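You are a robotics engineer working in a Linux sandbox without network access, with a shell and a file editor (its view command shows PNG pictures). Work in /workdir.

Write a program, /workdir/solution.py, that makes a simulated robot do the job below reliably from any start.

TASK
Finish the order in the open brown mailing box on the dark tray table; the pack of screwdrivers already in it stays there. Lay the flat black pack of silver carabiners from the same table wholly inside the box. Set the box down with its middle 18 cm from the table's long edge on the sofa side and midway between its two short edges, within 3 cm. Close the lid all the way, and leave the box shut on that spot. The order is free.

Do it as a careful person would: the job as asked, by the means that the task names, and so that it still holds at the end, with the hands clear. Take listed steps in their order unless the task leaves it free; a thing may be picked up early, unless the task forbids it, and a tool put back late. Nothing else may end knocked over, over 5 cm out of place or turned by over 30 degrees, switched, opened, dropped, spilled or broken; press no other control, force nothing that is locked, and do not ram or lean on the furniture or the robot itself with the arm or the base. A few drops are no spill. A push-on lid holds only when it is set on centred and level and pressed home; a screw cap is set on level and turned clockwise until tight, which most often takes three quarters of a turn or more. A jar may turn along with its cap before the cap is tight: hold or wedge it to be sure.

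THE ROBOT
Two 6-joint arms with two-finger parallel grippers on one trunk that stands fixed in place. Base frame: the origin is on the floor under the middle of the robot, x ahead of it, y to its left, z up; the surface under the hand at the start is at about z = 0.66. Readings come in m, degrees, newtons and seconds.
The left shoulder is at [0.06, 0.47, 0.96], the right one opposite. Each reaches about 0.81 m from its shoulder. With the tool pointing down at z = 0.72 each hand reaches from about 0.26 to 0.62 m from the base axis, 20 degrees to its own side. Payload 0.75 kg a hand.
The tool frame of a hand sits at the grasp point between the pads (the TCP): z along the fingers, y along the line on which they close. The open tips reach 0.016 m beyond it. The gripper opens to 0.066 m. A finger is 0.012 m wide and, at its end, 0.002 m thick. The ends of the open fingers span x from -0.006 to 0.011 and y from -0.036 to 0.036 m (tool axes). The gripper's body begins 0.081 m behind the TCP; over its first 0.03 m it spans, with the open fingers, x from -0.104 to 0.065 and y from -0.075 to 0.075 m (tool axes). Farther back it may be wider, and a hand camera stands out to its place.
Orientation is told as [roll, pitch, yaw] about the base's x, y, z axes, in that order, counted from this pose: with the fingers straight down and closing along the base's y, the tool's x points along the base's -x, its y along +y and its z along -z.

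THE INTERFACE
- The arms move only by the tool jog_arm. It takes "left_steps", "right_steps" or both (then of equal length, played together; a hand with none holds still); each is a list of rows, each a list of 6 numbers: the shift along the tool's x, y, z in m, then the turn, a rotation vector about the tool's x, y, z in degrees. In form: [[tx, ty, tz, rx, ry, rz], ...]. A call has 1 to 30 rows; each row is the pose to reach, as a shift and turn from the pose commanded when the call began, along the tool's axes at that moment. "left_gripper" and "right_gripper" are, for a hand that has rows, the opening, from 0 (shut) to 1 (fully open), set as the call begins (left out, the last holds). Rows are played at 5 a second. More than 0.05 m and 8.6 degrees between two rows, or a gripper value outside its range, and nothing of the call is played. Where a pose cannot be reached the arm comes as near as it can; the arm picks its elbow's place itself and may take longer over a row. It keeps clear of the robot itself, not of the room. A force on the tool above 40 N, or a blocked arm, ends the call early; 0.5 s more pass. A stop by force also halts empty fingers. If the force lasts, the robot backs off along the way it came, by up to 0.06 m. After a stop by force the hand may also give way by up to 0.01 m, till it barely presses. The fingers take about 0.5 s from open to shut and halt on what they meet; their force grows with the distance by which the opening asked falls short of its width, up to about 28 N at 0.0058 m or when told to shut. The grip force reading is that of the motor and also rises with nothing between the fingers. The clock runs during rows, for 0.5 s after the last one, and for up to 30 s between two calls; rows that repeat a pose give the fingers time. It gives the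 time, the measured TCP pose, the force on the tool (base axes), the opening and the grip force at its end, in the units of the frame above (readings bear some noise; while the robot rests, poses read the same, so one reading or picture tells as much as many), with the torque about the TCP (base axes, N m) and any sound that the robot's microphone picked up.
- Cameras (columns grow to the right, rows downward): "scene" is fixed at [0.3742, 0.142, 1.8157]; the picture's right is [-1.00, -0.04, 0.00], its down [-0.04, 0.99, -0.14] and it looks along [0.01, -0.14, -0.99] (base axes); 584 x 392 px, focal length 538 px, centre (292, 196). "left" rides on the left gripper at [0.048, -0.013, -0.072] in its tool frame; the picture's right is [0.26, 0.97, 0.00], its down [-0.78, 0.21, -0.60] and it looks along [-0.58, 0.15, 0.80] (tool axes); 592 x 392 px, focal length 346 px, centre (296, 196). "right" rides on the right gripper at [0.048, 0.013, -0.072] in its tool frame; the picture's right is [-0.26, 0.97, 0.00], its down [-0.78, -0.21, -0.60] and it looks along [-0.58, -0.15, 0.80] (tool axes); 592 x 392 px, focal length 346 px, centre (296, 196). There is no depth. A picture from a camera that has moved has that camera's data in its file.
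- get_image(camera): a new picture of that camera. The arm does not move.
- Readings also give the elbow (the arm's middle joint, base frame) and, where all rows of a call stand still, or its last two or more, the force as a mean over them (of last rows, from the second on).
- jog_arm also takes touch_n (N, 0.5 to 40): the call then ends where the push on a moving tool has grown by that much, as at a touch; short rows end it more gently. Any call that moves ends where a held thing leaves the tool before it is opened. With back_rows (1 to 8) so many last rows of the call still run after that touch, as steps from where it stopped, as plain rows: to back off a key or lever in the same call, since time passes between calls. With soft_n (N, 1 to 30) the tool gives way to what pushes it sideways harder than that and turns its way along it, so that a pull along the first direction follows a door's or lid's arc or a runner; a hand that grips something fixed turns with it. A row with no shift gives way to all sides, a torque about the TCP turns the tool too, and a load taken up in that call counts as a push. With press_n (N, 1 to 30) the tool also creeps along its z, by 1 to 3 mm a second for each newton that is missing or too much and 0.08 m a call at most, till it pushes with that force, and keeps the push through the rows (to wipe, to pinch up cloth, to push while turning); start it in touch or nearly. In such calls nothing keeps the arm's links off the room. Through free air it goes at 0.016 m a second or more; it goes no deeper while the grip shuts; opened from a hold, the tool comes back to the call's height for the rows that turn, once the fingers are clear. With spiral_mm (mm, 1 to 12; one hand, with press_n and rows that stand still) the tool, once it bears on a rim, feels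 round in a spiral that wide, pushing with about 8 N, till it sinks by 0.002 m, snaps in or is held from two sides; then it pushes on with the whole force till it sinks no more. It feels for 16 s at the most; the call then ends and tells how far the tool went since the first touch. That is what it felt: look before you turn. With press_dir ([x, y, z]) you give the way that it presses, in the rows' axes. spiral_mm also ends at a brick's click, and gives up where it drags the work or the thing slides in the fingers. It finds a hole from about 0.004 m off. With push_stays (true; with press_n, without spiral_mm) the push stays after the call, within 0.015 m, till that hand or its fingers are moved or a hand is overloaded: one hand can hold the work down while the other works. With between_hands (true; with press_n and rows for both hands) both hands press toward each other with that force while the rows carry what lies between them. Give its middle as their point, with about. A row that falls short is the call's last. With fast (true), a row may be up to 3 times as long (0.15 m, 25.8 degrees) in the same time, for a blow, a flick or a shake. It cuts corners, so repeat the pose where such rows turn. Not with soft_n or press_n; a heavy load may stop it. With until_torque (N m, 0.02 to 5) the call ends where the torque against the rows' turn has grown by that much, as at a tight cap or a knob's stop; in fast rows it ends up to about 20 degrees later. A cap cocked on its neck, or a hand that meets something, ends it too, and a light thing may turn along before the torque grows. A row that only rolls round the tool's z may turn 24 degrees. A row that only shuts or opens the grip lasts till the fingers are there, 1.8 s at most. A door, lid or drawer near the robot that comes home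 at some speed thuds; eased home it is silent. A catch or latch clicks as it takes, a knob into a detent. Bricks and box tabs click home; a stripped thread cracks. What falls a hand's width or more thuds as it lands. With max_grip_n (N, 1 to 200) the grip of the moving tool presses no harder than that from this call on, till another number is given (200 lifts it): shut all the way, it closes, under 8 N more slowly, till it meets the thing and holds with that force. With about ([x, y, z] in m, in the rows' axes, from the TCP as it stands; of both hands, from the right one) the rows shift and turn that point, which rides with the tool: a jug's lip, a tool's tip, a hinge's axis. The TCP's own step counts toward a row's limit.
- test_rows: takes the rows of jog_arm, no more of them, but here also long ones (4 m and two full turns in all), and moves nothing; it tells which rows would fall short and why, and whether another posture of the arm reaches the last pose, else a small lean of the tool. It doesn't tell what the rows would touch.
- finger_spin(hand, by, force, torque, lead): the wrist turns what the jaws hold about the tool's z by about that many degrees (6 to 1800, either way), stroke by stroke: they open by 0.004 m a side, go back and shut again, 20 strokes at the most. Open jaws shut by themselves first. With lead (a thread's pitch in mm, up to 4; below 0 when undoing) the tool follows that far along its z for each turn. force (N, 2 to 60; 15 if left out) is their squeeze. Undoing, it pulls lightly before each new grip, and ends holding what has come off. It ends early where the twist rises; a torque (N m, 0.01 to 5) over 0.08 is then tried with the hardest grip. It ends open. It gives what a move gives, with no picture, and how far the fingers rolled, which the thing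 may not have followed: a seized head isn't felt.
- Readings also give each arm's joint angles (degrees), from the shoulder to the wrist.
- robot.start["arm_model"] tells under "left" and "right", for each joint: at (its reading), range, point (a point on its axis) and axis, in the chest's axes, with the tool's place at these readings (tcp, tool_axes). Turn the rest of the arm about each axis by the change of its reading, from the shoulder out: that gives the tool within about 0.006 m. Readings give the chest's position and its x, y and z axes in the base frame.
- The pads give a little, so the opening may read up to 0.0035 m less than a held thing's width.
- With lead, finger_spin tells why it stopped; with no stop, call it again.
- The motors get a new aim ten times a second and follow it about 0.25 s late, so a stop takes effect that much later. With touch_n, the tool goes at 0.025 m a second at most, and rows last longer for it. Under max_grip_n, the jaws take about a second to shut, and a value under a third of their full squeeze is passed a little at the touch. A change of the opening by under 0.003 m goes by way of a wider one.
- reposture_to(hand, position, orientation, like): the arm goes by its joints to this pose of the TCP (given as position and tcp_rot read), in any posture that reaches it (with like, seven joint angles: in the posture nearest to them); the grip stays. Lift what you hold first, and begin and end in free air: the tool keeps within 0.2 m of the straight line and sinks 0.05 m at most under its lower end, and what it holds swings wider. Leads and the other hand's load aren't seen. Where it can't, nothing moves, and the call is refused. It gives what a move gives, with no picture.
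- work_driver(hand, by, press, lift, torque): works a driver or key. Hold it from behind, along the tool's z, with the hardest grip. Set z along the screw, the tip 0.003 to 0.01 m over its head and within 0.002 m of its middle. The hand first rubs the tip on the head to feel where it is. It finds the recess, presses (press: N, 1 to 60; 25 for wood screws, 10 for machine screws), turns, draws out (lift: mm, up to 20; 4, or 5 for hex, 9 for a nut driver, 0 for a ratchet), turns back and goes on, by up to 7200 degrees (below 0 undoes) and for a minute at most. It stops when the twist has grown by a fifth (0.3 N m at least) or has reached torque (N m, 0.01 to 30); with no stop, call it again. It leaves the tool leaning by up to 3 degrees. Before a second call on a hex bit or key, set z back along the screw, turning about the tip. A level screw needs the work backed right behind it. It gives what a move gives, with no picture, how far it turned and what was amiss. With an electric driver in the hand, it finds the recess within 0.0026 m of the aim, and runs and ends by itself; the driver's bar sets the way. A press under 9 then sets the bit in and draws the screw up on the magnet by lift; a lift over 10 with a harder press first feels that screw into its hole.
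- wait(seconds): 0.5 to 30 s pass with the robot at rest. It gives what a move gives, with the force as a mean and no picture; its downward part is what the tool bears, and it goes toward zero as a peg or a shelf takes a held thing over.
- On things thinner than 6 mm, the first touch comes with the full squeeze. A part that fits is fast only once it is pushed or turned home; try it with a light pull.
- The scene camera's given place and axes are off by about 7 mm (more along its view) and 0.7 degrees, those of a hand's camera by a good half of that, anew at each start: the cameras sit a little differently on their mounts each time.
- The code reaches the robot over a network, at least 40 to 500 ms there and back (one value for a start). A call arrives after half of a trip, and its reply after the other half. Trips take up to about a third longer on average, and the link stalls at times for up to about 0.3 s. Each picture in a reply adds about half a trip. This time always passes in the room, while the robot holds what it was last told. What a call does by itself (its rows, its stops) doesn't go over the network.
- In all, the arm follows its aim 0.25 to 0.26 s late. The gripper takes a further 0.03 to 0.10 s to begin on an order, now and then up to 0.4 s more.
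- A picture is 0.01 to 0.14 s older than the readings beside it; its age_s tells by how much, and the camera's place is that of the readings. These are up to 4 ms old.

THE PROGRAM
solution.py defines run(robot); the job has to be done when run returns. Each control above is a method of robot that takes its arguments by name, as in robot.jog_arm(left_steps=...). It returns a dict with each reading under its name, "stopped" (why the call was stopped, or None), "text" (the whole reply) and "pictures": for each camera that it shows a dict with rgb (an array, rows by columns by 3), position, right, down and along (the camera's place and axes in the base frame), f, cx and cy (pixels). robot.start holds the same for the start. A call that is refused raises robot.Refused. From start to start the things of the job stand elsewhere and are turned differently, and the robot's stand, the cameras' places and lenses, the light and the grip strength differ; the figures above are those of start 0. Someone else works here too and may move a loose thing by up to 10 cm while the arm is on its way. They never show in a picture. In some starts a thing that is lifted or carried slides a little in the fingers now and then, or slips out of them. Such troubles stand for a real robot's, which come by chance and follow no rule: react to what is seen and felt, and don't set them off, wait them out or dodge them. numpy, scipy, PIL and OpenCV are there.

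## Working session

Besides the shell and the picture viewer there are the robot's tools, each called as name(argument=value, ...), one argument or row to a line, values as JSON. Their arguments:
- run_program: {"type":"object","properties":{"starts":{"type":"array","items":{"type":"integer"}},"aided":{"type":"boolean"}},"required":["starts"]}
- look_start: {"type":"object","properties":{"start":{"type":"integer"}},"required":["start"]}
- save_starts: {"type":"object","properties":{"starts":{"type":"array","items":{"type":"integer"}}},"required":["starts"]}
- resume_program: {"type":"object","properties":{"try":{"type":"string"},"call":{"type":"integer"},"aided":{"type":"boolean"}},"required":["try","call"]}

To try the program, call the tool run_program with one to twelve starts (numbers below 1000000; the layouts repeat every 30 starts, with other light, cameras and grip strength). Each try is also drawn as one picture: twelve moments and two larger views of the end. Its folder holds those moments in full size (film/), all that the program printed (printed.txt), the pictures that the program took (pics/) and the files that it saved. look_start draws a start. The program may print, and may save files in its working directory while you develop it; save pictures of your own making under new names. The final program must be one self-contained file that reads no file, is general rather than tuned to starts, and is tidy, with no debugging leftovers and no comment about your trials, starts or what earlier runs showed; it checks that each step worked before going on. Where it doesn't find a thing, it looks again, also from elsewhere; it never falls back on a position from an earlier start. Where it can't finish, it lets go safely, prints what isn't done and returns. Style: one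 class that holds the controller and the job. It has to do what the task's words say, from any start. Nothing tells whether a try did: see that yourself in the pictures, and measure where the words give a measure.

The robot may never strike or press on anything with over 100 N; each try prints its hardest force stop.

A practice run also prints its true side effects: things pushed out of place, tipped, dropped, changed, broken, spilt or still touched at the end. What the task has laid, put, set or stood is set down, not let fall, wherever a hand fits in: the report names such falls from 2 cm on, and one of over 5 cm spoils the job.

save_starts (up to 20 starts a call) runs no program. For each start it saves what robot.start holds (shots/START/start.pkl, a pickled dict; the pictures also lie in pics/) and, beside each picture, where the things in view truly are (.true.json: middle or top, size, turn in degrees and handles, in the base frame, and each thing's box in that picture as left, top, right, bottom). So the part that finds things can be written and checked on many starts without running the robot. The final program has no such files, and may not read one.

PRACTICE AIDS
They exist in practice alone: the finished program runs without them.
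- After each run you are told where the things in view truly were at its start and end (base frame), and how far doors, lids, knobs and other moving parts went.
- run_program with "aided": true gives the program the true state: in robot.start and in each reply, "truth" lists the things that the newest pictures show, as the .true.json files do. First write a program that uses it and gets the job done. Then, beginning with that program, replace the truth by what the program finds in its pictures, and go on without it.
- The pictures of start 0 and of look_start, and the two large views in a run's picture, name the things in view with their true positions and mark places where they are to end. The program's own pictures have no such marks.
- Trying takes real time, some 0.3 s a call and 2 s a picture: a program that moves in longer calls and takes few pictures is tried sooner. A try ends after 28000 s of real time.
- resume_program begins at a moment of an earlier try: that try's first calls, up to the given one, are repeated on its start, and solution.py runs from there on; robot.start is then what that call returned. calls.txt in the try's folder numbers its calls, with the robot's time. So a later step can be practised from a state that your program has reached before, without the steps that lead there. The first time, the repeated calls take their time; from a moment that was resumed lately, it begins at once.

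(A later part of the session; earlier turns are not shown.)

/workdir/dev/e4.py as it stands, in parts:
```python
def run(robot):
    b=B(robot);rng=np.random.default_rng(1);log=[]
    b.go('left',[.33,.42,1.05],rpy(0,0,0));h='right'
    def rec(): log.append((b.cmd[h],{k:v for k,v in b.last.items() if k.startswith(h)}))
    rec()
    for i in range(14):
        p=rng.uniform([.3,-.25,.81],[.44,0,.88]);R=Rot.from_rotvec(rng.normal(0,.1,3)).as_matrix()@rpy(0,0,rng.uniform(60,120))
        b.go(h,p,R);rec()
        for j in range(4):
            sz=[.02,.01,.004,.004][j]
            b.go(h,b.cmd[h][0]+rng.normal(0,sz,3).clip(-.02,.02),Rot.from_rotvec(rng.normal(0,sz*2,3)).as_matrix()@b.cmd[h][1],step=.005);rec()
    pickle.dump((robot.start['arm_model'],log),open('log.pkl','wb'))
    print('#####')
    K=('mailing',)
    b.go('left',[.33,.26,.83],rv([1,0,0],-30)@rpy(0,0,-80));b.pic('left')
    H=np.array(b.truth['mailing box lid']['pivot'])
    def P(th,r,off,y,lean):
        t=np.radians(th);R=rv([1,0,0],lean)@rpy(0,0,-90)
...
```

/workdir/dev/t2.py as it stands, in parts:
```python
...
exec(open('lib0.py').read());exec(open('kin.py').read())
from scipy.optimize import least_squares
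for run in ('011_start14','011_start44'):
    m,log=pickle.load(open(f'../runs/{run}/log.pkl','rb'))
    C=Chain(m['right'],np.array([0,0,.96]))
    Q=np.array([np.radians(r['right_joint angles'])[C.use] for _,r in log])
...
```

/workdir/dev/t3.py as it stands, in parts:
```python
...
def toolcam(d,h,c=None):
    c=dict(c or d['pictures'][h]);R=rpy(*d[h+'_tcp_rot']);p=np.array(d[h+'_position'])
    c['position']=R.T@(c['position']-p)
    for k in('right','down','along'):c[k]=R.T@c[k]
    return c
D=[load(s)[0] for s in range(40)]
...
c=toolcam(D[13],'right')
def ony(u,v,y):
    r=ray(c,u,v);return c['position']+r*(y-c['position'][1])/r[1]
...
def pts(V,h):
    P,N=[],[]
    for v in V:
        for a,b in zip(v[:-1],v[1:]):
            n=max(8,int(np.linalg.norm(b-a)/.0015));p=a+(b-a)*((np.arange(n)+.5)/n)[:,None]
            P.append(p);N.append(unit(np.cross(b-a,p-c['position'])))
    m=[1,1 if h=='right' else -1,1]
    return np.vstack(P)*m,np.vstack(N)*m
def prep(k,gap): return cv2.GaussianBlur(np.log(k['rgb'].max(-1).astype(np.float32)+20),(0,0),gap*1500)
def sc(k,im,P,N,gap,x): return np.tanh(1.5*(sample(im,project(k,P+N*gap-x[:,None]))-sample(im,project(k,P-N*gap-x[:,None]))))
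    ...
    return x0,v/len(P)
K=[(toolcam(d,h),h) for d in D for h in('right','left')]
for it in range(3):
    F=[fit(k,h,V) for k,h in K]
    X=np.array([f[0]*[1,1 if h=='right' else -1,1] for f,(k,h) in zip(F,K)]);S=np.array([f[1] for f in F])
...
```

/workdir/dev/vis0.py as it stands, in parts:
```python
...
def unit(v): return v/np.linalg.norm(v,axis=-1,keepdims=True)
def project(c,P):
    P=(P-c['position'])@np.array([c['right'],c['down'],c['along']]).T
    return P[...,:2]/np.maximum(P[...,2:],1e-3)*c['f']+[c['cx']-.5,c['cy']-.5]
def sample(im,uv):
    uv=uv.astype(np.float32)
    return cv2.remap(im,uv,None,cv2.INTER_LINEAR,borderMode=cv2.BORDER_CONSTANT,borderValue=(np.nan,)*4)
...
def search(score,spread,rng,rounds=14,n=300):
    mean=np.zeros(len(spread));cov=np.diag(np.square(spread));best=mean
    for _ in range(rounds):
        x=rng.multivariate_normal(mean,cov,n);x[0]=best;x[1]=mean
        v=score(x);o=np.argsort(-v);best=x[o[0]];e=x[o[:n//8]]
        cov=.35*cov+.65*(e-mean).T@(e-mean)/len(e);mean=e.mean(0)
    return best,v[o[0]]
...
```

View /workdir/pics/a.png

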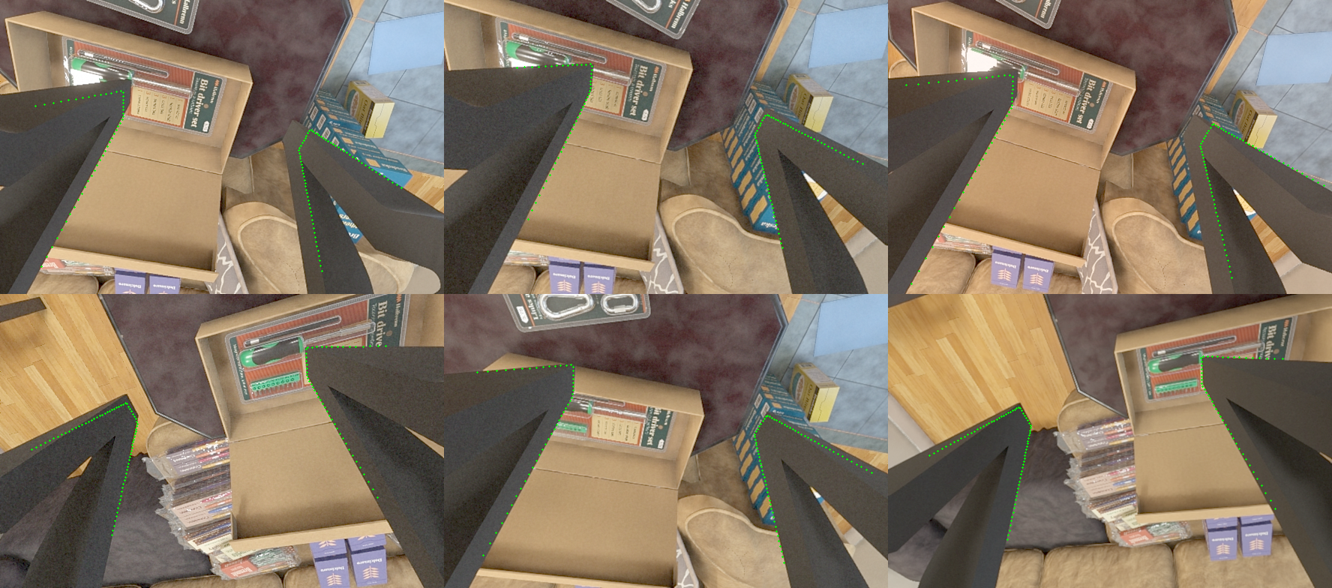

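```bash
cd /workdir/dev && python3 - <<'E'
s=open('t3.py').read()
s=s.replace("def ony(u,v,y):","""from scipy.optimize import least_squares
r=least_squares(lambda x:(project(c,np.array([[x[3],-.0355,.016],[-x[3],-.033,.016],[-x[3],.033,.016],[x[3],.033,.016]])-x[:3])-[[188,146],[198,175],[446,115],[446,75]]).ravel(),[0,0,0,.005]);print(r.x,r.fun)
c['position']=c['position']+r.x[:3]
def ony(u,v,y):""").replace("range(3):\n    F","range(4):\n    F").replace("it==2","it==3")
open('t3.py','w').write(s)
E
python3 t3.py
```

```text
[0.0003 0.0004 0.0002] {'position': array([ 0.0484,  0.0127, -0.0713]), 'right': array([-0.2559,  0.9667,  0.    ]), 'down': array([-0.7758, -0.2054, -0.5966]), 'along': array([-0.5767, -0.1527,  0.8025])}
[-0.0082 -0.0077  0.0052  0.0047] [-6.8313 -1.0841  6.3496 -3.2181  0.4791  0.0222  0.2716  3.6454]
mean [-0.0045  0.0002  0.0001] sd [0.004  0.0024 0.0055] max [0.0141 0.0075 0.0122] score [0.4005 0.4368 0.5074 0.5941]
mean [-0.0001  0.0001 -0.0002] sd [0.0039 0.0024 0.0057] max [0.0103 0.0073 0.012 ] score [0.5133 0.5655 0.6571 0.7039]
mean [ 0.     -0.     -0.0002] sd [0.0039 0.0024 0.0057] max [0.0103 0.0073 0.012 ] score [0.5169 0.5861 0.6645 0.7169]
mean [-0.     -0.     -0.0003] sd [0.0039 0.0024 0.0058] max [0.0098 0.0074 0.0125] score [0.5067 0.5806 0.6676 0.743 ]
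[[[16.5, -45.2, -19.9], [7.5, -35.7, 16.2], [0.9, -33.2, 12.0], [-8.0, -33.2, -28.5]], [[-6.3, 32.8, -35.5], [-2.1, 32.8, 18.3], [8.7, 32.8, 17.1], [17.2, 41.8, -15.3]]]
```

View /workdir/pics/a.png

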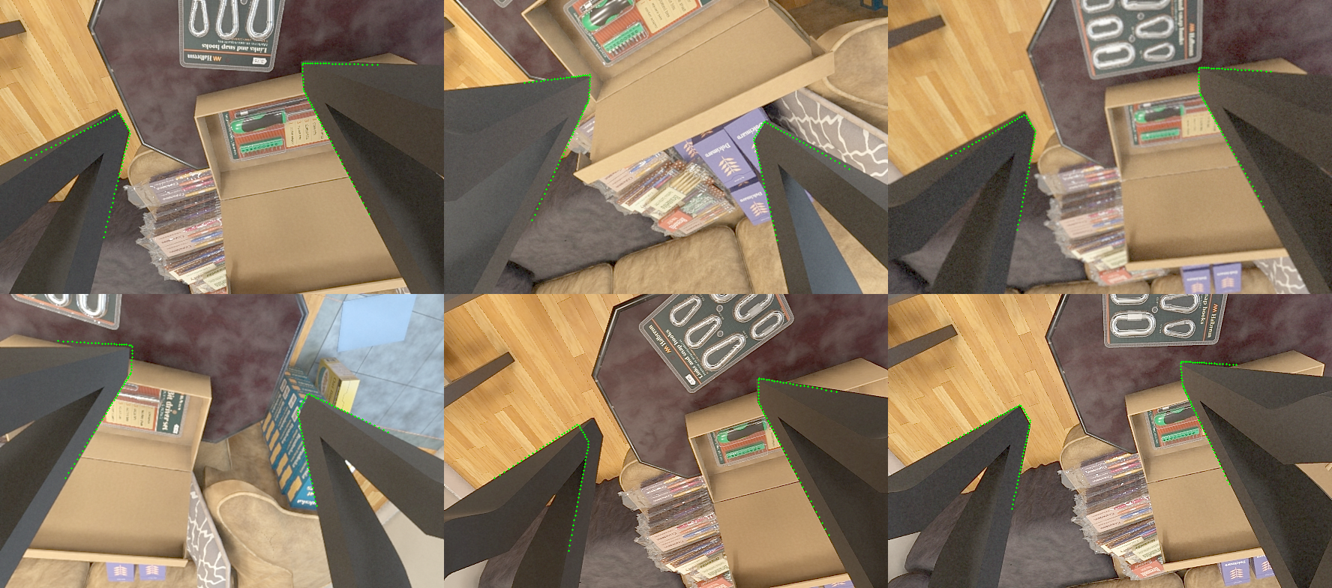

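```bash
cd /workdir/dev && python3 - <<'E'
s=open('t3.py').read()
s=s[:s.index("K=[(toolcam")]+'''
V=np.array([[[16.5, -45.2, -19.9], [7.5, -35.7, 16.2], [0.9, -33.2, 12.0], [-8.0, -33.2, -28.5]], [[-6.3, 32.8, -35.5], [-2.1, 32.8, 18.3], [8.7, 32.8, 17.1], [17.2, 41.8, -15.3]]])/1000
c=toolcam(D[13],'right')
def fit(k,h,V):
    P,N=pts(V,h);rng=np.random.default_rng(0);best=None
    ims={g:prep(k,g) for g in(.002,.0006)}
    for a in(-.016,-.008,0,.008,.016):
        x0=k['along']*a
        for gap,sp in((.002,.003),(.0006,.0008)):
            x,v=search(lambda x:np.nansum(sc(k,ims[gap],P,N,gap,x+x0),1),[sp]*3,rng,rounds=7,n=120);x0=x0+x
        if best is None or v>best[1]:best=x0,v
    return best[0],best[1]/len(P)
K=[(toolcam(d,h),h) for d in D for h in('right','left')]
obs=[];X=[]
for k,h in K:
    x,v=fit(k,h,V);m=np.array([1,1 if h=='right' else -1,1]);im=prep(k,.0004);o=[]
    for f in range(2):
        for e in range(3):
            a,b=project(k,V[f,e:e+2]*m-x);n=unit(np.array([a[1]-b[1],b[0]-a[0]]))*m[1]
            for t in np.linspace(.15,.85,8):
                d=np.arange(-8,8.1,.25);u=a+(b-a)*t
                pr=sample(im,(u+d[:,None]*n)[None])[0];g=pr[:-8]-pr[8:]
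                if np.isfinite(g).all() and g.max()>.35:o.append((f,e,*(u+d[4+g.argmax()]*n)))
    obs.append(np.array(o));X.append(x)
X=np.array(X)
def res(k,h,o,V,x):
    m=np.array([1,1 if h=='right' else -1,1]);W=V*m-x[:3]
    if len(x)>3:W=(W-k['position'])@Rot.from_rotvec(x[3:]).as_matrix()+k['position']
    U=project(k,W);f,e=o[:,0].astype(int),o[:,1].astype(int);a,b=U[f,e],U[f,e+1];t=unit(b-a);d=o[:,2:]-a
    return t[:,0]*d[:,1]-t[:,1]*d[:,0]
from scipy.sparse import lil_matrix
for nd in(3,6):
    def allres(z):
        W=z[:24].reshape(2,4,3);xs=z[24:].reshape(-1,nd)
        return np.concatenate([(W-V).ravel()/.01]+[np.r_[res(k,h,o,W,x),x/np.array([.01,.01,.015,.015,.015,.015])[:nd]] for (k,h),o,x in zip(K,obs,xs)])
    z0=np.r_[V.ravel(),np.c_[X,np.zeros((len(X),nd-3))].ravel()]
    S=lil_matrix((len(allres(z0)),len(z0)));S[:,:24]=1;r0=24
    for i,o in enumerate(obs):S[r0:r0+len(o)+nd,24+i*nd:24+(i+1)*nd]=1;r0+=len(o)+nd
    r=least_squares(allres,z0,jac_sparsity=S,loss='soft_l1',x_scale=.001,max_nfev=60)
    xs=r.x[24:].reshape(-1,nd);print(nd,'med res',np.median(abs(r.fun)),(r.x[:24].reshape(2,4,3)*1000).round(1).tolist())
    cam=np.array([[k[a]@x[:3] for a in('right','down','along')] for (k,h),x in zip(K,xs)])
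    print('R',cam[::2].mean(0),cam[::2].std(0),'L',cam[1::2].mean(0),cam[1::2].std(0),abs(cam).max(0),np.degrees(xs[:,3:].std(0)))
'''
open('t3b.py','w').write(s)
E
python3 t3b.py
```

```text
[0.0003 0.0004 0.0002] {'position': array([ 0.0484,  0.0127, -0.0713]), 'right': array([-0.2559,  0.9667,  0.    ]), 'down': array([-0.7758, -0.2054, -0.5966]), 'along': array([-0.5767, -0.1527,  0.8025])}
[-0.0082 -0.0077  0.0052  0.0047] [-6.8313 -1.0841  6.3496 -3.2181  0.4791  0.0222  0.2716  3.6454]
3 med res 0.337347836827083 [[[16.3, -47.4, -19.7], [11.0, -31.4, 11.2], [3.7, -29.3, 7.0], [-10.3, -33.9, -27.2]], [[-17.8, 36.8, -33.8], [-0.1, 31.9, 14.4], [9.4, 32.2, 15.7], [15.9, 44.5, -14.8]]]
R [-0.0005  0.0003 -0.0013] [0.0023 0.0026 0.0048] L [-0.0002 -0.0001  0.0008] [0.0025 0.0023 0.0053] [0.0058 0.0065 0.0122] []
6 med res 0.21347238011867553 [[[18.7, -40.8, -21.1], [13.0, -29.9, 6.1], [5.1, -28.6, 3.6], [-5.6, -31.1, -29.5]], [[-14.7, 35.5, -33.3], [0.0, 31.7, 14.6], [9.7, 31.9, 15.5], [16.8, 42.5, -15.2]]]
R [-0.0013  0.0008 -0.002 ] [0.0022 0.0024 0.005 ] L [-0.0009 -0.0012  0.0031] [0.0028 0.0024 0.0066] [0.0061 0.0058 0.0155] [0.3151 0.3487 0.5953]
```

```bash
cd /workdir/dev && python3 - <<'E'
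s=open('t3b.py').read()
s=s[:s.index("from scipy.sparse")]+'''
pickle.dump((obs,X),open('fing.pkl','wb'))
def model(z):
    # outer base, outer tip, near inner tip, far inner tip, inner base
    F=np.array([[z[0],z[1],-.016],[z[2],z[3],z[4]],[z[2],z[9],z[4]],[z[5],z[9],z[6]],[z[7],z[8],-.030]])
    return F*[1,-1,1],F
E={(0,0):(0,0,1),(0,1):(0,2,3),(0,2):(0,3,4),(1,0):(1,4,3),(1,1):(1,3,2),(1,2):(1,1,0)}
def res2(k,h,o,z,x):
    m=np.array([1,1 if h=='right' else -1,1]);W=np.array(model(z))*m-x[:3]
    W=(W-k['position'])@Rot.from_rotvec(x[3:]).as_matrix()+k['position']
    U=project(k,W);I=np.array([E[int(a),int(b)] for a,b in o[:,:2]]);a,b=U[I[:,0],I[:,1]],U[I[:,0],I[:,2]];t=unit(b-a);d=o[:,2:]-a
    return t[:,0]*d[:,1]-t[:,1]*d[:,0]
from scipy.sparse import lil_matrix
z00=np.array([17,43,8,35.5,16,-2,16,-8,33,33])/1000;nd=6
def allres(z):
    xs=z[10:].reshape(-1,nd)
    return np.concatenate([(z[:10]-z00)/.02]+[np.r_[res2(k,h,o,z,x)*.5,.5*np.array([k['right']/.0024,k['down']/.0024,k['along']/.005])@x[:3],.5*x[3:]/.006] for (k,h),o,x in zip(K,obs,xs)])
z0=np.r_[z00,np.c_[X,np.zeros((len(X),nd-3))].ravel()]
S=lil_matrix((len(allres(z0)),len(z0)));S[:,:10]=1;r0=10
for i,o in enumerate(obs):S[r0:r0+len(o)+nd,10+i*nd:10+(i+1)*nd]=1;r0+=len(o)+nd
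r=least_squares(allres,z0,jac_sparsity=S,loss='soft_l1',x_scale=.001,max_nfev=150)
xs=r.x[10:].reshape(-1,nd);print('med res',np.median(abs(r.fun))*2,(model(r.x)[1]*1000).round(1).tolist())
cam=np.array([[k[a]@x[:3] for a in('right','down','along')] for (k,h),x in zip(K,xs)])
print('R',cam[::2].mean(0),cam[::2].std(0),'L',cam[1::2].mean(0),cam[1::2].std(0),abs(cam).max(0),np.degrees(xs[:,3:].std(0)),np.degrees(xs[::2,3:].mean(0)))
'''
open('t3c.py','w').write(s)
E
python3 t3c.py | tail -2
```

```text
med res 0.2566997353528544 [[18.3, 36.7, -16.0], [15.2, 31.1, -1.4], [15.2, 26.9, -1.4], [8.2, 26.9, -1.3], [-2.5, 29.8, -30.0]]
R [-0.002   0.001  -0.0012] [0.0019 0.0023 0.0043] L [ 0.0003 -0.0005  0.0034] [0.0024 0.0021 0.0059] [0.0063 0.0062 0.0135] [0.2153 0.1898 0.5682] [0.0107 0.0344 0.0185]
```

```bash
cd /workdir; ls; ls dev runs shots | head -120; cat dev/common.py dev/lib0.py dev/mk.sh
```

```text
dev
pics
runs
shots
solution.py
start0
dev:
common.py
e1.py
e2.py
e3.py
e4.py
fing.pkl
kin.py
lib0.py
mk.sh
mont.py
rect1.py
t1.py
t2.py
t3.py
t3b.py
t3c.py
vis0.py

runs:
003_start11
004_start13
005_start13
006_start5
007_start13
008_start27
009_start8
010_start8
011_start14
011_start44

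shots:
0
1
10
11
12
13
14
15
16
17
18
19
2
20
21
22
23
24
25
26
27
28
29
3
30
31
32
33
34
35
36
37
38
39
4
5
6
7
8
9
import json,pickle,numpy as np,cv2
from PIL import Image
from scipy.spatial.transform import Rotation as Rot
def load(s):
    d=pickle.load(open(f'/workdir/shots/{s}/start.pkl','rb'))
    t={x['name']:x for x in json.load(open(f'/workdir/shots/{s}/pics/000_scene.true.json'))['things']}
    return d,t
def proj(c,P):
    P=np.asarray(P,float)-np.asarray(c['position'])
    z=P@np.asarray(c['along'])
    return np.stack([c['cx']+c['f']*(P@np.asarray(c['right']))/z,c['cy']+c['f']*(P@np.asarray(c['down']))/z],-1)
def ray(c,u,v):
    return np.asarray(c['along'])+(u-c['cx'])/c['f']*np.asarray(c['right'])+(v-c['cy'])/c['f']*np.asarray(c['down'])
def onz(c,u,v,z):
    r=ray(c,u,v);p=np.asarray(c['position']);return p+r*(z-p[2])/r[2]
def ortho(c,z,x0,x1,y0,y1,res):
    # picture up = +x, picture right = -y
    xs=np.arange(x1,x0,-res);ys=np.arange(y1,y0,-res)
    X,Y=np.meshgrid(xs,ys,indexing='ij')
    uv=proj(c,np.stack([X,Y,np.full_like(X,z)],-1)).astype(np.float32)-0.5
    return cv2.remap(c['rgb'],uv[...,0],uv[...,1],cv2.INTER_CUBIC)
def loadpic(path):
    c=json.load(open(path.replace('.png','.json')))
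    c={k:(np.array(v) if isinstance(v,list) else v) for k,v in c.items()}
    c['rgb']=np.array(Image.open(path).convert('RGB'))
    return c
import numpy as np, cv2, pickle
from scipy.spatial.transform import Rotation as Rot
R0=np.diag([-1.,1,-1])
def rpy(r,p,y): return Rot.from_euler('xyz',[r,p,y],degrees=True).as_matrix()@R0
def rz(a): return Rot.from_euler('z',a,degrees=True).as_matrix()
def rv(ax,a): return Rot.from_rotvec(np.array(ax,float)/np.linalg.norm(ax)*np.radians(a)).as_matrix()
np.set_printoptions(precision=4,suppress=True,linewidth=200)
class B:
    def __init__(s,robot):
        s.r=robot;s.last=robot.start;s.cmd={}
        for h in('left','right'):
            p,R=s.pose(h);s.cmd[h]=(p+[0,0,.005],R)
        s.truth={}
        s.upd(s.last)
    def upd(s,r):
        for t in (r.get('truth') or []):
            if isinstance(t,dict): s.truth[t['name']]=t
    def pose(s,h): return np.array(s.last[h+'_position']),rpy(*s.last[h+'_tcp_rot'])
    def pic(s,c):
        r=s.r.get_image(camera=c);s.upd(r);return r['pictures'][c]
    def split(s,h,p,R):
        z=R[:,2];ax=np.cross([0,0,-1.],z);n=np.linalg.norm(ax)
        lean=ax/max(n,1e-9)*np.arctan2(n,-z[2])
        F=Rot.from_rotvec(-lean).as_matrix()@R@R0
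        w=p-.2*z-np.array([.06,.47 if h=='left' else -.47,.96])
        hd=np.arctan2(w[1],w[0]);yaw=np.arctan2(F[1,0],F[0,0])
        return np.r_[lean,hd+(yaw-hd+np.pi)%(2*np.pi)-np.pi]
    def rows(s,h,way,step,turn):
        a,A=s.cmd[h];out=[]
        for b,Bm in way:
            b=np.array(b,float);u,v=s.split(h,a,A),s.split(h,b,Bm)
            n=max(1,int(np.ceil(max(np.linalg.norm(b-a)/step,np.degrees(np.linalg.norm((v-u)[:3])+abs(v[3]-u[3]))/turn))))
            for i in range(1,n+1):
                w=u+(v-u)*i/n;out.append((a+(b-a)*i/n,Rot.from_rotvec(w[:3]).as_matrix()@rpy(0,0,np.degrees(w[3]))))
            a,A=b,Bm
        return out
    def rel(s,h,poses):
        p0,Q=s.cmd[h]
        return [[*map(float,Q.T@(p-p0)),*map(float,Rot.from_matrix(Q.T@R).as_rotvec(degrees=True))] for p,R in poses]
    def go(s,h,p,R=None,step=.03,turn=7,grip=None,hold=0,verbose=False,**kw):
        R=s.cmd[h][1] if R is None else R
        poses=s.rows(h,[(p,R)],step,turn);poses+=poses[-1:]*hold
        return s.play(h,poses,grip,verbose,**kw)
    def play(s,h,poses,grip=None,verbose=False,**kw):
        while poses:
            part,poses=poses[:30],poses[30:]
            a={h+'_steps':s.rel(h,part)}
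            if grip is not None:a[h+'_gripper']=grip
            off=s.cmd[h][0]-s.pose(h)[0]
            s.last=s.r.jog_arm(**a,**kw);s.upd(s.last)
            s.cmd[h]=part[-1]
            if verbose:print(s.last['text'],list(s.last.keys()),list(s.last['pictures']))
            L=s.last
            print(f"t{L['t']:.1f}",h,'cmd',part[-1][0],'err',s.pose(h)[0]-part[-1][0],'rerr',Rot.from_matrix(s.pose(h)[1]@part[-1][1].T).as_rotvec(degrees=True).round(1),'F',L[h+'_wrist_force'],'op',L[h+'_opening'],L[h+'_finger_force'],L['stopped'])
            extra=[l for l in L['text'].split('\n') if not l.startswith(('left_','right_','chest','t:')) and 'joints allow' not in l and 'stops so far' not in l]
            if extra:print('  TEXT',extra)
            if not L['stopped'] and (np.linalg.norm(s.pose(h)[0]-part[-1][0])>.04 or Rot.from_matrix(s.pose(h)[1]@part[-1][1].T).magnitude()>.12): raise RuntimeError('lost')
            if s.last['stopped']:
                s.cmd[h]=s.pose(h);break
        return s.last
    def reach(s,h,p,R,tol=.0015,n=3,**kw):
        for i in range(n):
            m,M=s.pose(h)
            if i and np.linalg.norm(p-m)<tol: break
            s.go(h,s.cmd[h][0]+p-m,R,**kw)
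    def tp(s,tag='',keys=('carab','mailing','screwdriver')):
        print(tag,{k[:9]+k[-3:]:(v.get('centre'),v.get('yaw'),v.get('tilt'),v.get('foot_top_z'),v.get('now')) for k,v in s.truth.items() if k.startswith(keys)})
#!/bin/sh
cd /workdir/dev; cat lib0.py vis0.py $1 > ../solution.py; cat >> ../solution.py <<'F'
_run=run
def run(robot):
    try:_run(robot)
    except Exception:
        import traceback;print(traceback.format_exc())
    finally: print('\n'*3000)
F
```

```bash
cd /workdir; cat dev/vis0.py dev/kin.py; cat dev/t3c.py
```

```text
RINGS=np.array([(-47.5,33,16,-14.5,7.5,8),(5,38.5,13.2,1,6,6.4),(50,40.5,11,8.5,5,5.4),(-53.5,-56,9.7,-82,9.7,5),(-9.5,-50,11.3,-81,11.3,6),(41,-37.5,13.8,-78,13.8,8)])/1000
def unit(v): return v/np.linalg.norm(v,axis=-1,keepdims=True)
def project(c,P):
    P=(P-c['position'])@np.array([c['right'],c['down'],c['along']]).T
    return P[...,:2]/np.maximum(P[...,2:],1e-3)*c['f']+[c['cx']-.5,c['cy']-.5]
def sample(im,uv):
    uv=uv.astype(np.float32)
    return cv2.remap(im,uv,None,cv2.INTER_LINEAR,borderMode=cv2.BORDER_CONSTANT,borderValue=(np.nan,)*4)
def ring_line(x,y1,r1,y2,r2,step=.003):
    a=np.linspace(0,2*np.pi,361);top=np.sin(a)>-(r1-r2)/(y1-y2)
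    p=np.stack([x+np.where(top,r1,r2)*np.cos(a),np.where(top,y1+r1*np.sin(a),y2+r2*np.sin(a))],1)
    p=np.vstack([p,p[:1]])
    s=np.r_[0,np.cumsum(np.linalg.norm(np.diff(p,axis=0),axis=1))]
    t=np.linspace(0,s[-1],int(s[-1]/step),endpoint=False)
    return np.stack([np.interp(t,s,p[:,0]),np.interp(t,s,p[:,1])],1)
def pack_pairs(eye,gap,rings=None):
    """bright and dark points"""
    A,Bk=[],[]
    for *g,d in (RINGS if rings is None else rings):
        p=ring_line(*g);p=np.c_[p,np.full(len(p),.001+.7*d)]
        t=np.roll(p,-1,0)-np.roll(p,1,0);n=unit(np.cross(t,eye-p))
        for sg in(1,-1):
            A.append(p+sg*n*max(d/2-gap,0));Bk.append(p+sg*n*(d/2+gap))
    for y,w in((.0805,.0022),(-.0995,.003)):
        x=np.arange(-.072,.073,.004)
        for sg in(1,-1) if y>0 else (1,):
            A.append(np.c_[x,x*0+y+sg*max(w/2-gap,0),x*0+.001]);Bk.append(np.c_[x,x*0+y+sg*(w/2+gap),x*0+.001])
    x=np.arange(-.066,-.045,.003)
    for sg in(1,-1):
        A.append(np.c_[x,x*0+.0915+sg*(.005-min(gap,.0015)),x*0+.001]);Bk.append(np.c_[x,x*0+.0915+sg*(.005+gap),x*0+.001])
    return np.vstack(A),np.vstack(Bk)
def search(score,spread,rng,rounds=14,n=300):
    mean=np.zeros(len(spread));cov=np.diag(np.square(spread));best=mean
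    for _ in range(rounds):
        x=rng.multivariate_normal(mean,cov,n);x[0]=best;x[1]=mean
        v=score(x);o=np.argsort(-v);best=x[o[0]];e=x[o[:n//8]]
        cov=.35*cov+.65*(e-mean).T@(e-mean)/len(e);mean=e.mean(0)
    return best,v[o[0]]
FINGERS=[[(0,100),(190,75),(205,110),(60,392),(0,392)],[(395,180),(415,140),(592,240),(592,392),(435,392)]]
def finger_mask(hand,shape):
    m=np.zeros(shape,np.uint8)
    if hand!='scene': cv2.fillPoly(m,[np.array(f) for f in FINGERS],1)
    return (m[:,::-1] if hand=='right' else m)>0
def fit_pack(c,cam,p,R,shift=.012,turn=3,tilt=3):
    rng=np.random.default_rng(0)
    g=np.log(c['rgb'].max(-1).astype(np.float32)+20)
    dist=np.linalg.norm(c['position']-p);px=dist/c['f']
    hidden=finger_mask(cam,g.shape)
    for gap,k in((.005,1),(.003,.35),(.0015,.12)):
        gap=max(gap,px)
        im=cv2.GaussianBlur(g,(0,0),max(.5,.45*gap/px));im[hidden]=np.nan
        A,Bk=pack_pairs(R.T@(c['position']-p),gap)
        pts=np.vstack([A,Bk])@R.T
        def vals(x):
            W=pts@Rot.from_rotvec(x[:,3:]).as_matrix().transpose(0,2,1)+(p+x[:,:3])[:,None]
            v=sample(im,project(c,W));return np.tanh(2*(v[:,:len(A)]-v[:,len(A):]))
        x,v=search(lambda x:np.nansum(vals(x),1),np.r_[[shift*k]*3,np.radians([tilt,tilt,turn])*k**.6],rng)
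        fin=vals(x[None])[0]
        p,R=p+x[:3],Rot.from_rotvec(x[3:]).as_matrix()@R
    return p,R,np.nanmean(fin),np.isfinite(fin).mean()
def draw_pack(c,p,R,sc=1):
    im=cv2.resize(c['rgb'],None,fx=sc,fy=sc,interpolation=cv2.INTER_CUBIC)
    A,_=pack_pairs(R.T@(c['position']-p),0)
    for u in project(c,A@R.T+p): cv2.circle(im,tuple(((u+.5)*sc-.5).round().astype(int)),1,(255,0,0),-1)
    o=np.array([[-1,-1,0],[1,-1,0],[1,1,0],[-1,1,0]])*[.081,.1095,0]
    cv2.polylines(im,[((project(c,o@R.T+p)+.5)*sc).astype(np.int32)],True,(0,255,0),1)
    return im
def flatten(c,im,p,R,half,res):
    a=np.arange(-half,half+res/2,res);X,Y=np.meshgrid(a,a)
    return sample(im,project(c,p+X[...,None]*R[:,0]+Y[...,None]*R[:,1]))
def contrast(g):
    ok=np.isfinite(g).astype(np.float32);g=np.nan_to_num(g)
    f=lambda s:cv2.GaussianBlur(g,(0,0),s)/(cv2.GaussianBlur(ok,(0,0),s)+1e-4)
    return np.tanh(3*(f(.9)-f(3.5)))*ok
def pack_guesses(c,cam,p,R,half,n=2):
    res=.002
    g=np.log(cv2.GaussianBlur(c['rgb'].max(-1).astype(np.float32),(0,0),max(.3,.0007*c['f']/np.linalg.norm(c['position']-p)))+20);g[finger_mask(cam,g.shape)]=np.nan
    F=contrast(flatten(c,g,p,R,half+.13,res))
    T=np.zeros((131*4,131*4),np.uint8)
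    for *q,d in RINGS: cv2.polylines(T,[np.round(ring_line(*q)/res*4+261.5).astype(np.int32)],True,255,int(d/res*4+2))
    T=contrast(cv2.resize(T,(131,131),interpolation=cv2.INTER_AREA).astype(np.float32)/255)
    out=[]
    for yaw in range(0,360,4):
        t=cv2.warpAffine(T,cv2.getRotationMatrix2D((65,65),-yaw,1),(131,131))
        _,v,_,loc=cv2.minMaxLoc(cv2.matchTemplate(F,t,cv2.TM_CCORR))
        out.append((v/(t*t).sum(),p+R[:,:2]@(np.array(loc)*res-half),R@rz(yaw)))
    peaks=[o for i,o in enumerate(out) if o[0]>=max(out[(i+k)%90][0] for k in range(-3,4))]
    return sorted(peaks,key=lambda o:-o[0])[:n]
def find_pack(c,cam,p,R,half=.14,**k):
    G=pack_guesses(c,cam,p,R,half)
    fits=[fit_pack(c,cam,q,Q,**k)+(v,) for v,q,Q in G if v>.7*G[0][0]]
    return max(fits,key=lambda f:f[2]*f[3])+(G[1][0],)
class Chain:
    def __init__(s,model,chest):
        use=[i for i,a in enumerate(model['axis']) if np.any(a)]
        s.use=use;s.at=np.radians(model['at'])[use];s.range=np.radians(model['range'])[use]
        s.axis=np.array(model['axis'])[use];s.axis/=np.linalg.norm(s.axis,axis=1)[:,None];s.point=np.array(model['point'])[use]+chest
        s.tcp=np.array(model['tcp'])+chest;s.R=Rot.from_matrix(np.array(model['tool_axes']).T).as_matrix()
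    def fk(s,q):
        R,t=np.eye(3),np.zeros(3);ax=[];pt=[]
        for a,p,T in zip(s.axis,s.point,Rot.from_rotvec(s.axis*(q-s.at)[:,None]).as_matrix()):
            ax.append(R@a);pt.append(R@p+t);t=t+R@(p-T@p);R=R@T
        p=R@s.tcp+t;ax=np.array(ax)
        return p,R@s.R,np.hstack([np.cross(ax,p-np.array(pt)),ax]).T
    def ik(s,p,R,q):
        for _ in range(30):
            a,A,J=s.fk(q);e=np.r_[p-a,Rot.from_matrix(R@A.T).as_rotvec()]
            if np.linalg.norm(e)<2e-5:return q
            d=J.T@np.linalg.solve(J@J.T+1e-5*np.eye(6),e);q=q+d/max(1,np.abs(d).max()/.3)
        return None
from common import *
exec(open('lib0.py').read());exec(open('vis0.py').read())
def toolcam(d,h,c=None):
    c=dict(c or d['pictures'][h]);R=rpy(*d[h+'_tcp_rot']);p=np.array(d[h+'_position'])
    c['position']=R.T@(c['position']-p)
    for k in('right','down','along'):c[k]=R.T@c[k]
    return c
D=[load(s)[0] for s in range(40)]
print(np.array([toolcam(d,'right')['position'] for d in D]).std(0),{k:np.mean([toolcam(d,'right')[k] for d in D],0) for k in('position','right','down','along')})
c=toolcam(D[13],'right')
from scipy.optimize import least_squares
r=least_squares(lambda x:(project(c,np.array([[x[3],-.0355,.016],[-x[3],-.033,.016],[-x[3],.033,.016],[x[3],.033,.016]])-x[:3])-[[188,146],[198,175],[446,115],[446,75]]).ravel(),[0,0,0,.005]);print(r.x,r.fun)
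c['position']=c['position']+r.x[:3]
def ony(u,v,y):
    r=ray(c,u,v);return c['position']+r*(y-c['position'][1])/r[1]
# outline vertices, dark on the right-hand side when walking
V=[np.array([ony(60,232,-.045),ony(188,146,-.0355),ony(198,175,-.033),ony(172,340,-.033)]),np.array([ony(570,310,.033),ony(446,115,.033),ony(446,75,.033),ony(580,86,.042)])]
def pts(V,h):
    P,N=[],[]
    for v in V:
        for a,b in zip(v[:-1],v[1:]):
            n=max(8,int(np.linalg.norm(b-a)/.0015));p=a+(b-a)*((np.arange(n)+.5)/n)[:,None]
            P.append(p);N.append(unit(np.cross(b-a,p-c['position'])))
    m=[1,1 if h=='right' else -1,1]
    return np.vstack(P)*m,np.vstack(N)*m
def prep(k,gap): return cv2.GaussianBlur(np.log(k['rgb'].max(-1).astype(np.float32)+20),(0,0),gap*1500)
def sc(k,im,P,N,gap,x): return np.tanh(1.5*(sample(im,project(k,P+N*gap-x[:,None]))-sample(im,project(k,P-N*gap-x[:,None]))))
def fit(k,h,V):
    P,N=pts(V,h);x0=np.zeros(3);rng=np.random.default_rng(0)
    for gap,sp in((.004,.003),(.0015,.0015),(.0005,.0006)):
        im=prep(k,gap)
        x,v=search(lambda x:np.nansum(sc(k,im,P,N,gap,x+x0),1),[sp]*3,rng,rounds=8,n=200);x0=x0+x
    return x0,v/len(P)

V=np.array([[[16.5, -45.2, -19.9], [7.5, -35.7, 16.2], [0.9, -33.2, 12.0], [-8.0, -33.2, -28.5]], [[-6.3, 32.8, -35.5], [-2.1, 32.8, 18.3], [8.7, 32.8, 17.1], [17.2, 41.8, -15.3]]])/1000
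c=toolcam(D[13],'right')
def fit(k,h,V):
    P,N=pts(V,h);rng=np.random.default_rng(0);best=None
    ims={g:prep(k,g) for g in(.002,.0006)}
    for a in(-.016,-.008,0,.008,.016):
        x0=k['along']*a
        for gap,sp in((.002,.003),(.0006,.0008)):
            x,v=search(lambda x:np.nansum(sc(k,ims[gap],P,N,gap,x+x0),1),[sp]*3,rng,rounds=7,n=120);x0=x0+x
        if best is None or v>best[1]:best=x0,v
    return best[0],best[1]/len(P)
K=[(toolcam(d,h),h) for d in D for h in('right','left')]
obs=[];X=[]
for k,h in K:
    x,v=fit(k,h,V);m=np.array([1,1 if h=='right' else -1,1]);im=prep(k,.0004);o=[]
    for f in range(2):
        for e in range(3):
            a,b=project(k,V[f,e:e+2]*m-x);n=unit(np.array([a[1]-b[1],b[0]-a[0]]))*m[1]
            for t in np.linspace(.15,.85,8):
                d=np.arange(-8,8.1,.25);u=a+(b-a)*t
                pr=sample(im,(u+d[:,None]*n)[None])[0];g=pr[:-8]-pr[8:]
                if np.isfinite(g).all() and g.max()>.35:o.append((f,e,*(u+d[4+g.argmax()]*n)))
    obs.append(np.array(o));X.append(x)
X=np.array(X)
def res(k,h,o,V,x):
    m=np.array([1,1 if h=='right' else -1,1]);W=V*m-x[:3]
    if len(x)>3:W=(W-k['position'])@Rot.from_rotvec(x[3:]).as_matrix()+k['position']
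    U=project(k,W);f,e=o[:,0].astype(int),o[:,1].astype(int);a,b=U[f,e],U[f,e+1];t=unit(b-a);d=o[:,2:]-a
    return t[:,0]*d[:,1]-t[:,1]*d[:,0]

pickle.dump((obs,X),open('fing.pkl','wb'))
def model(z):
    # outer base, outer tip, near inner tip, far inner tip, inner base
    F=np.array([[z[0],z[1],-.016],[z[2],z[3],z[4]],[z[2],z[9],z[4]],[z[5],z[9],z[6]],[z[7],z[8],-.030]])
    return F*[1,-1,1],F
E={(0,0):(0,0,1),(0,1):(0,2,3),(0,2):(0,3,4),(1,0):(1,4,3),(1,1):(1,3,2),(1,2):(1,1,0)}
def res2(k,h,o,z,x):
    m=np.array([1,1 if h=='right' else -1,1]);W=np.array(model(z))*m-x[:3]
    W=(W-k['position'])@Rot.from_rotvec(x[3:]).as_matrix()+k['position']
    U=project(k,W);I=np.array([E[int(a),int(b)] for a,b in o[:,:2]]);a,b=U[I[:,0],I[:,1]],U[I[:,0],I[:,2]];t=unit(b-a);d=o[:,2:]-a
    return t[:,0]*d[:,1]-t[:,1]*d[:,0]
from scipy.sparse import lil_matrix
z00=np.array([17,43,8,35.5,16,-2,16,-8,33,33])/1000;nd=6
def allres(z):
    xs=z[10:].reshape(-1,nd)
    return np.concatenate([(z[:10]-z00)/.02]+[np.r_[res2(k,h,o,z,x)*.5,.5*np.array([k['right']/.0024,k['down']/.0024,k['along']/.005])@x[:3],.5*x[3:]/.006] for (k,h),o,x in zip(K,obs,xs)])
z0=np.r_[z00,np.c_[X,np.zeros((len(X),nd-3))].ravel()]
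S=lil_matrix((len(allres(z0)),len(z0)));S[:,:10]=1;r0=10
for i,o in enumerate(obs):S[r0:r0+len(o)+nd,10+i*nd:10+(i+1)*nd]=1;r0+=len(o)+nd
r=least_squares(allres,z0,jac_sparsity=S,loss='soft_l1',x_scale=.001,max_nfev=150)
xs=r.x[10:].reshape(-1,nd);print('med res',np.median(abs(r.fun))*2,(model(r.x)[1]*1000).round(1).tolist())
cam=np.array([[k[a]@x[:3] for a in('right','down','along')] for (k,h),x in zip(K,xs)])
print('R',cam[::2].mean(0),cam[::2].std(0),'L',cam[1::2].mean(0),cam[1::2].std(0),abs(cam).max(0),np.degrees(xs[:,3:].std(0)),np.degrees(xs[::2,3:].mean(0)))
```

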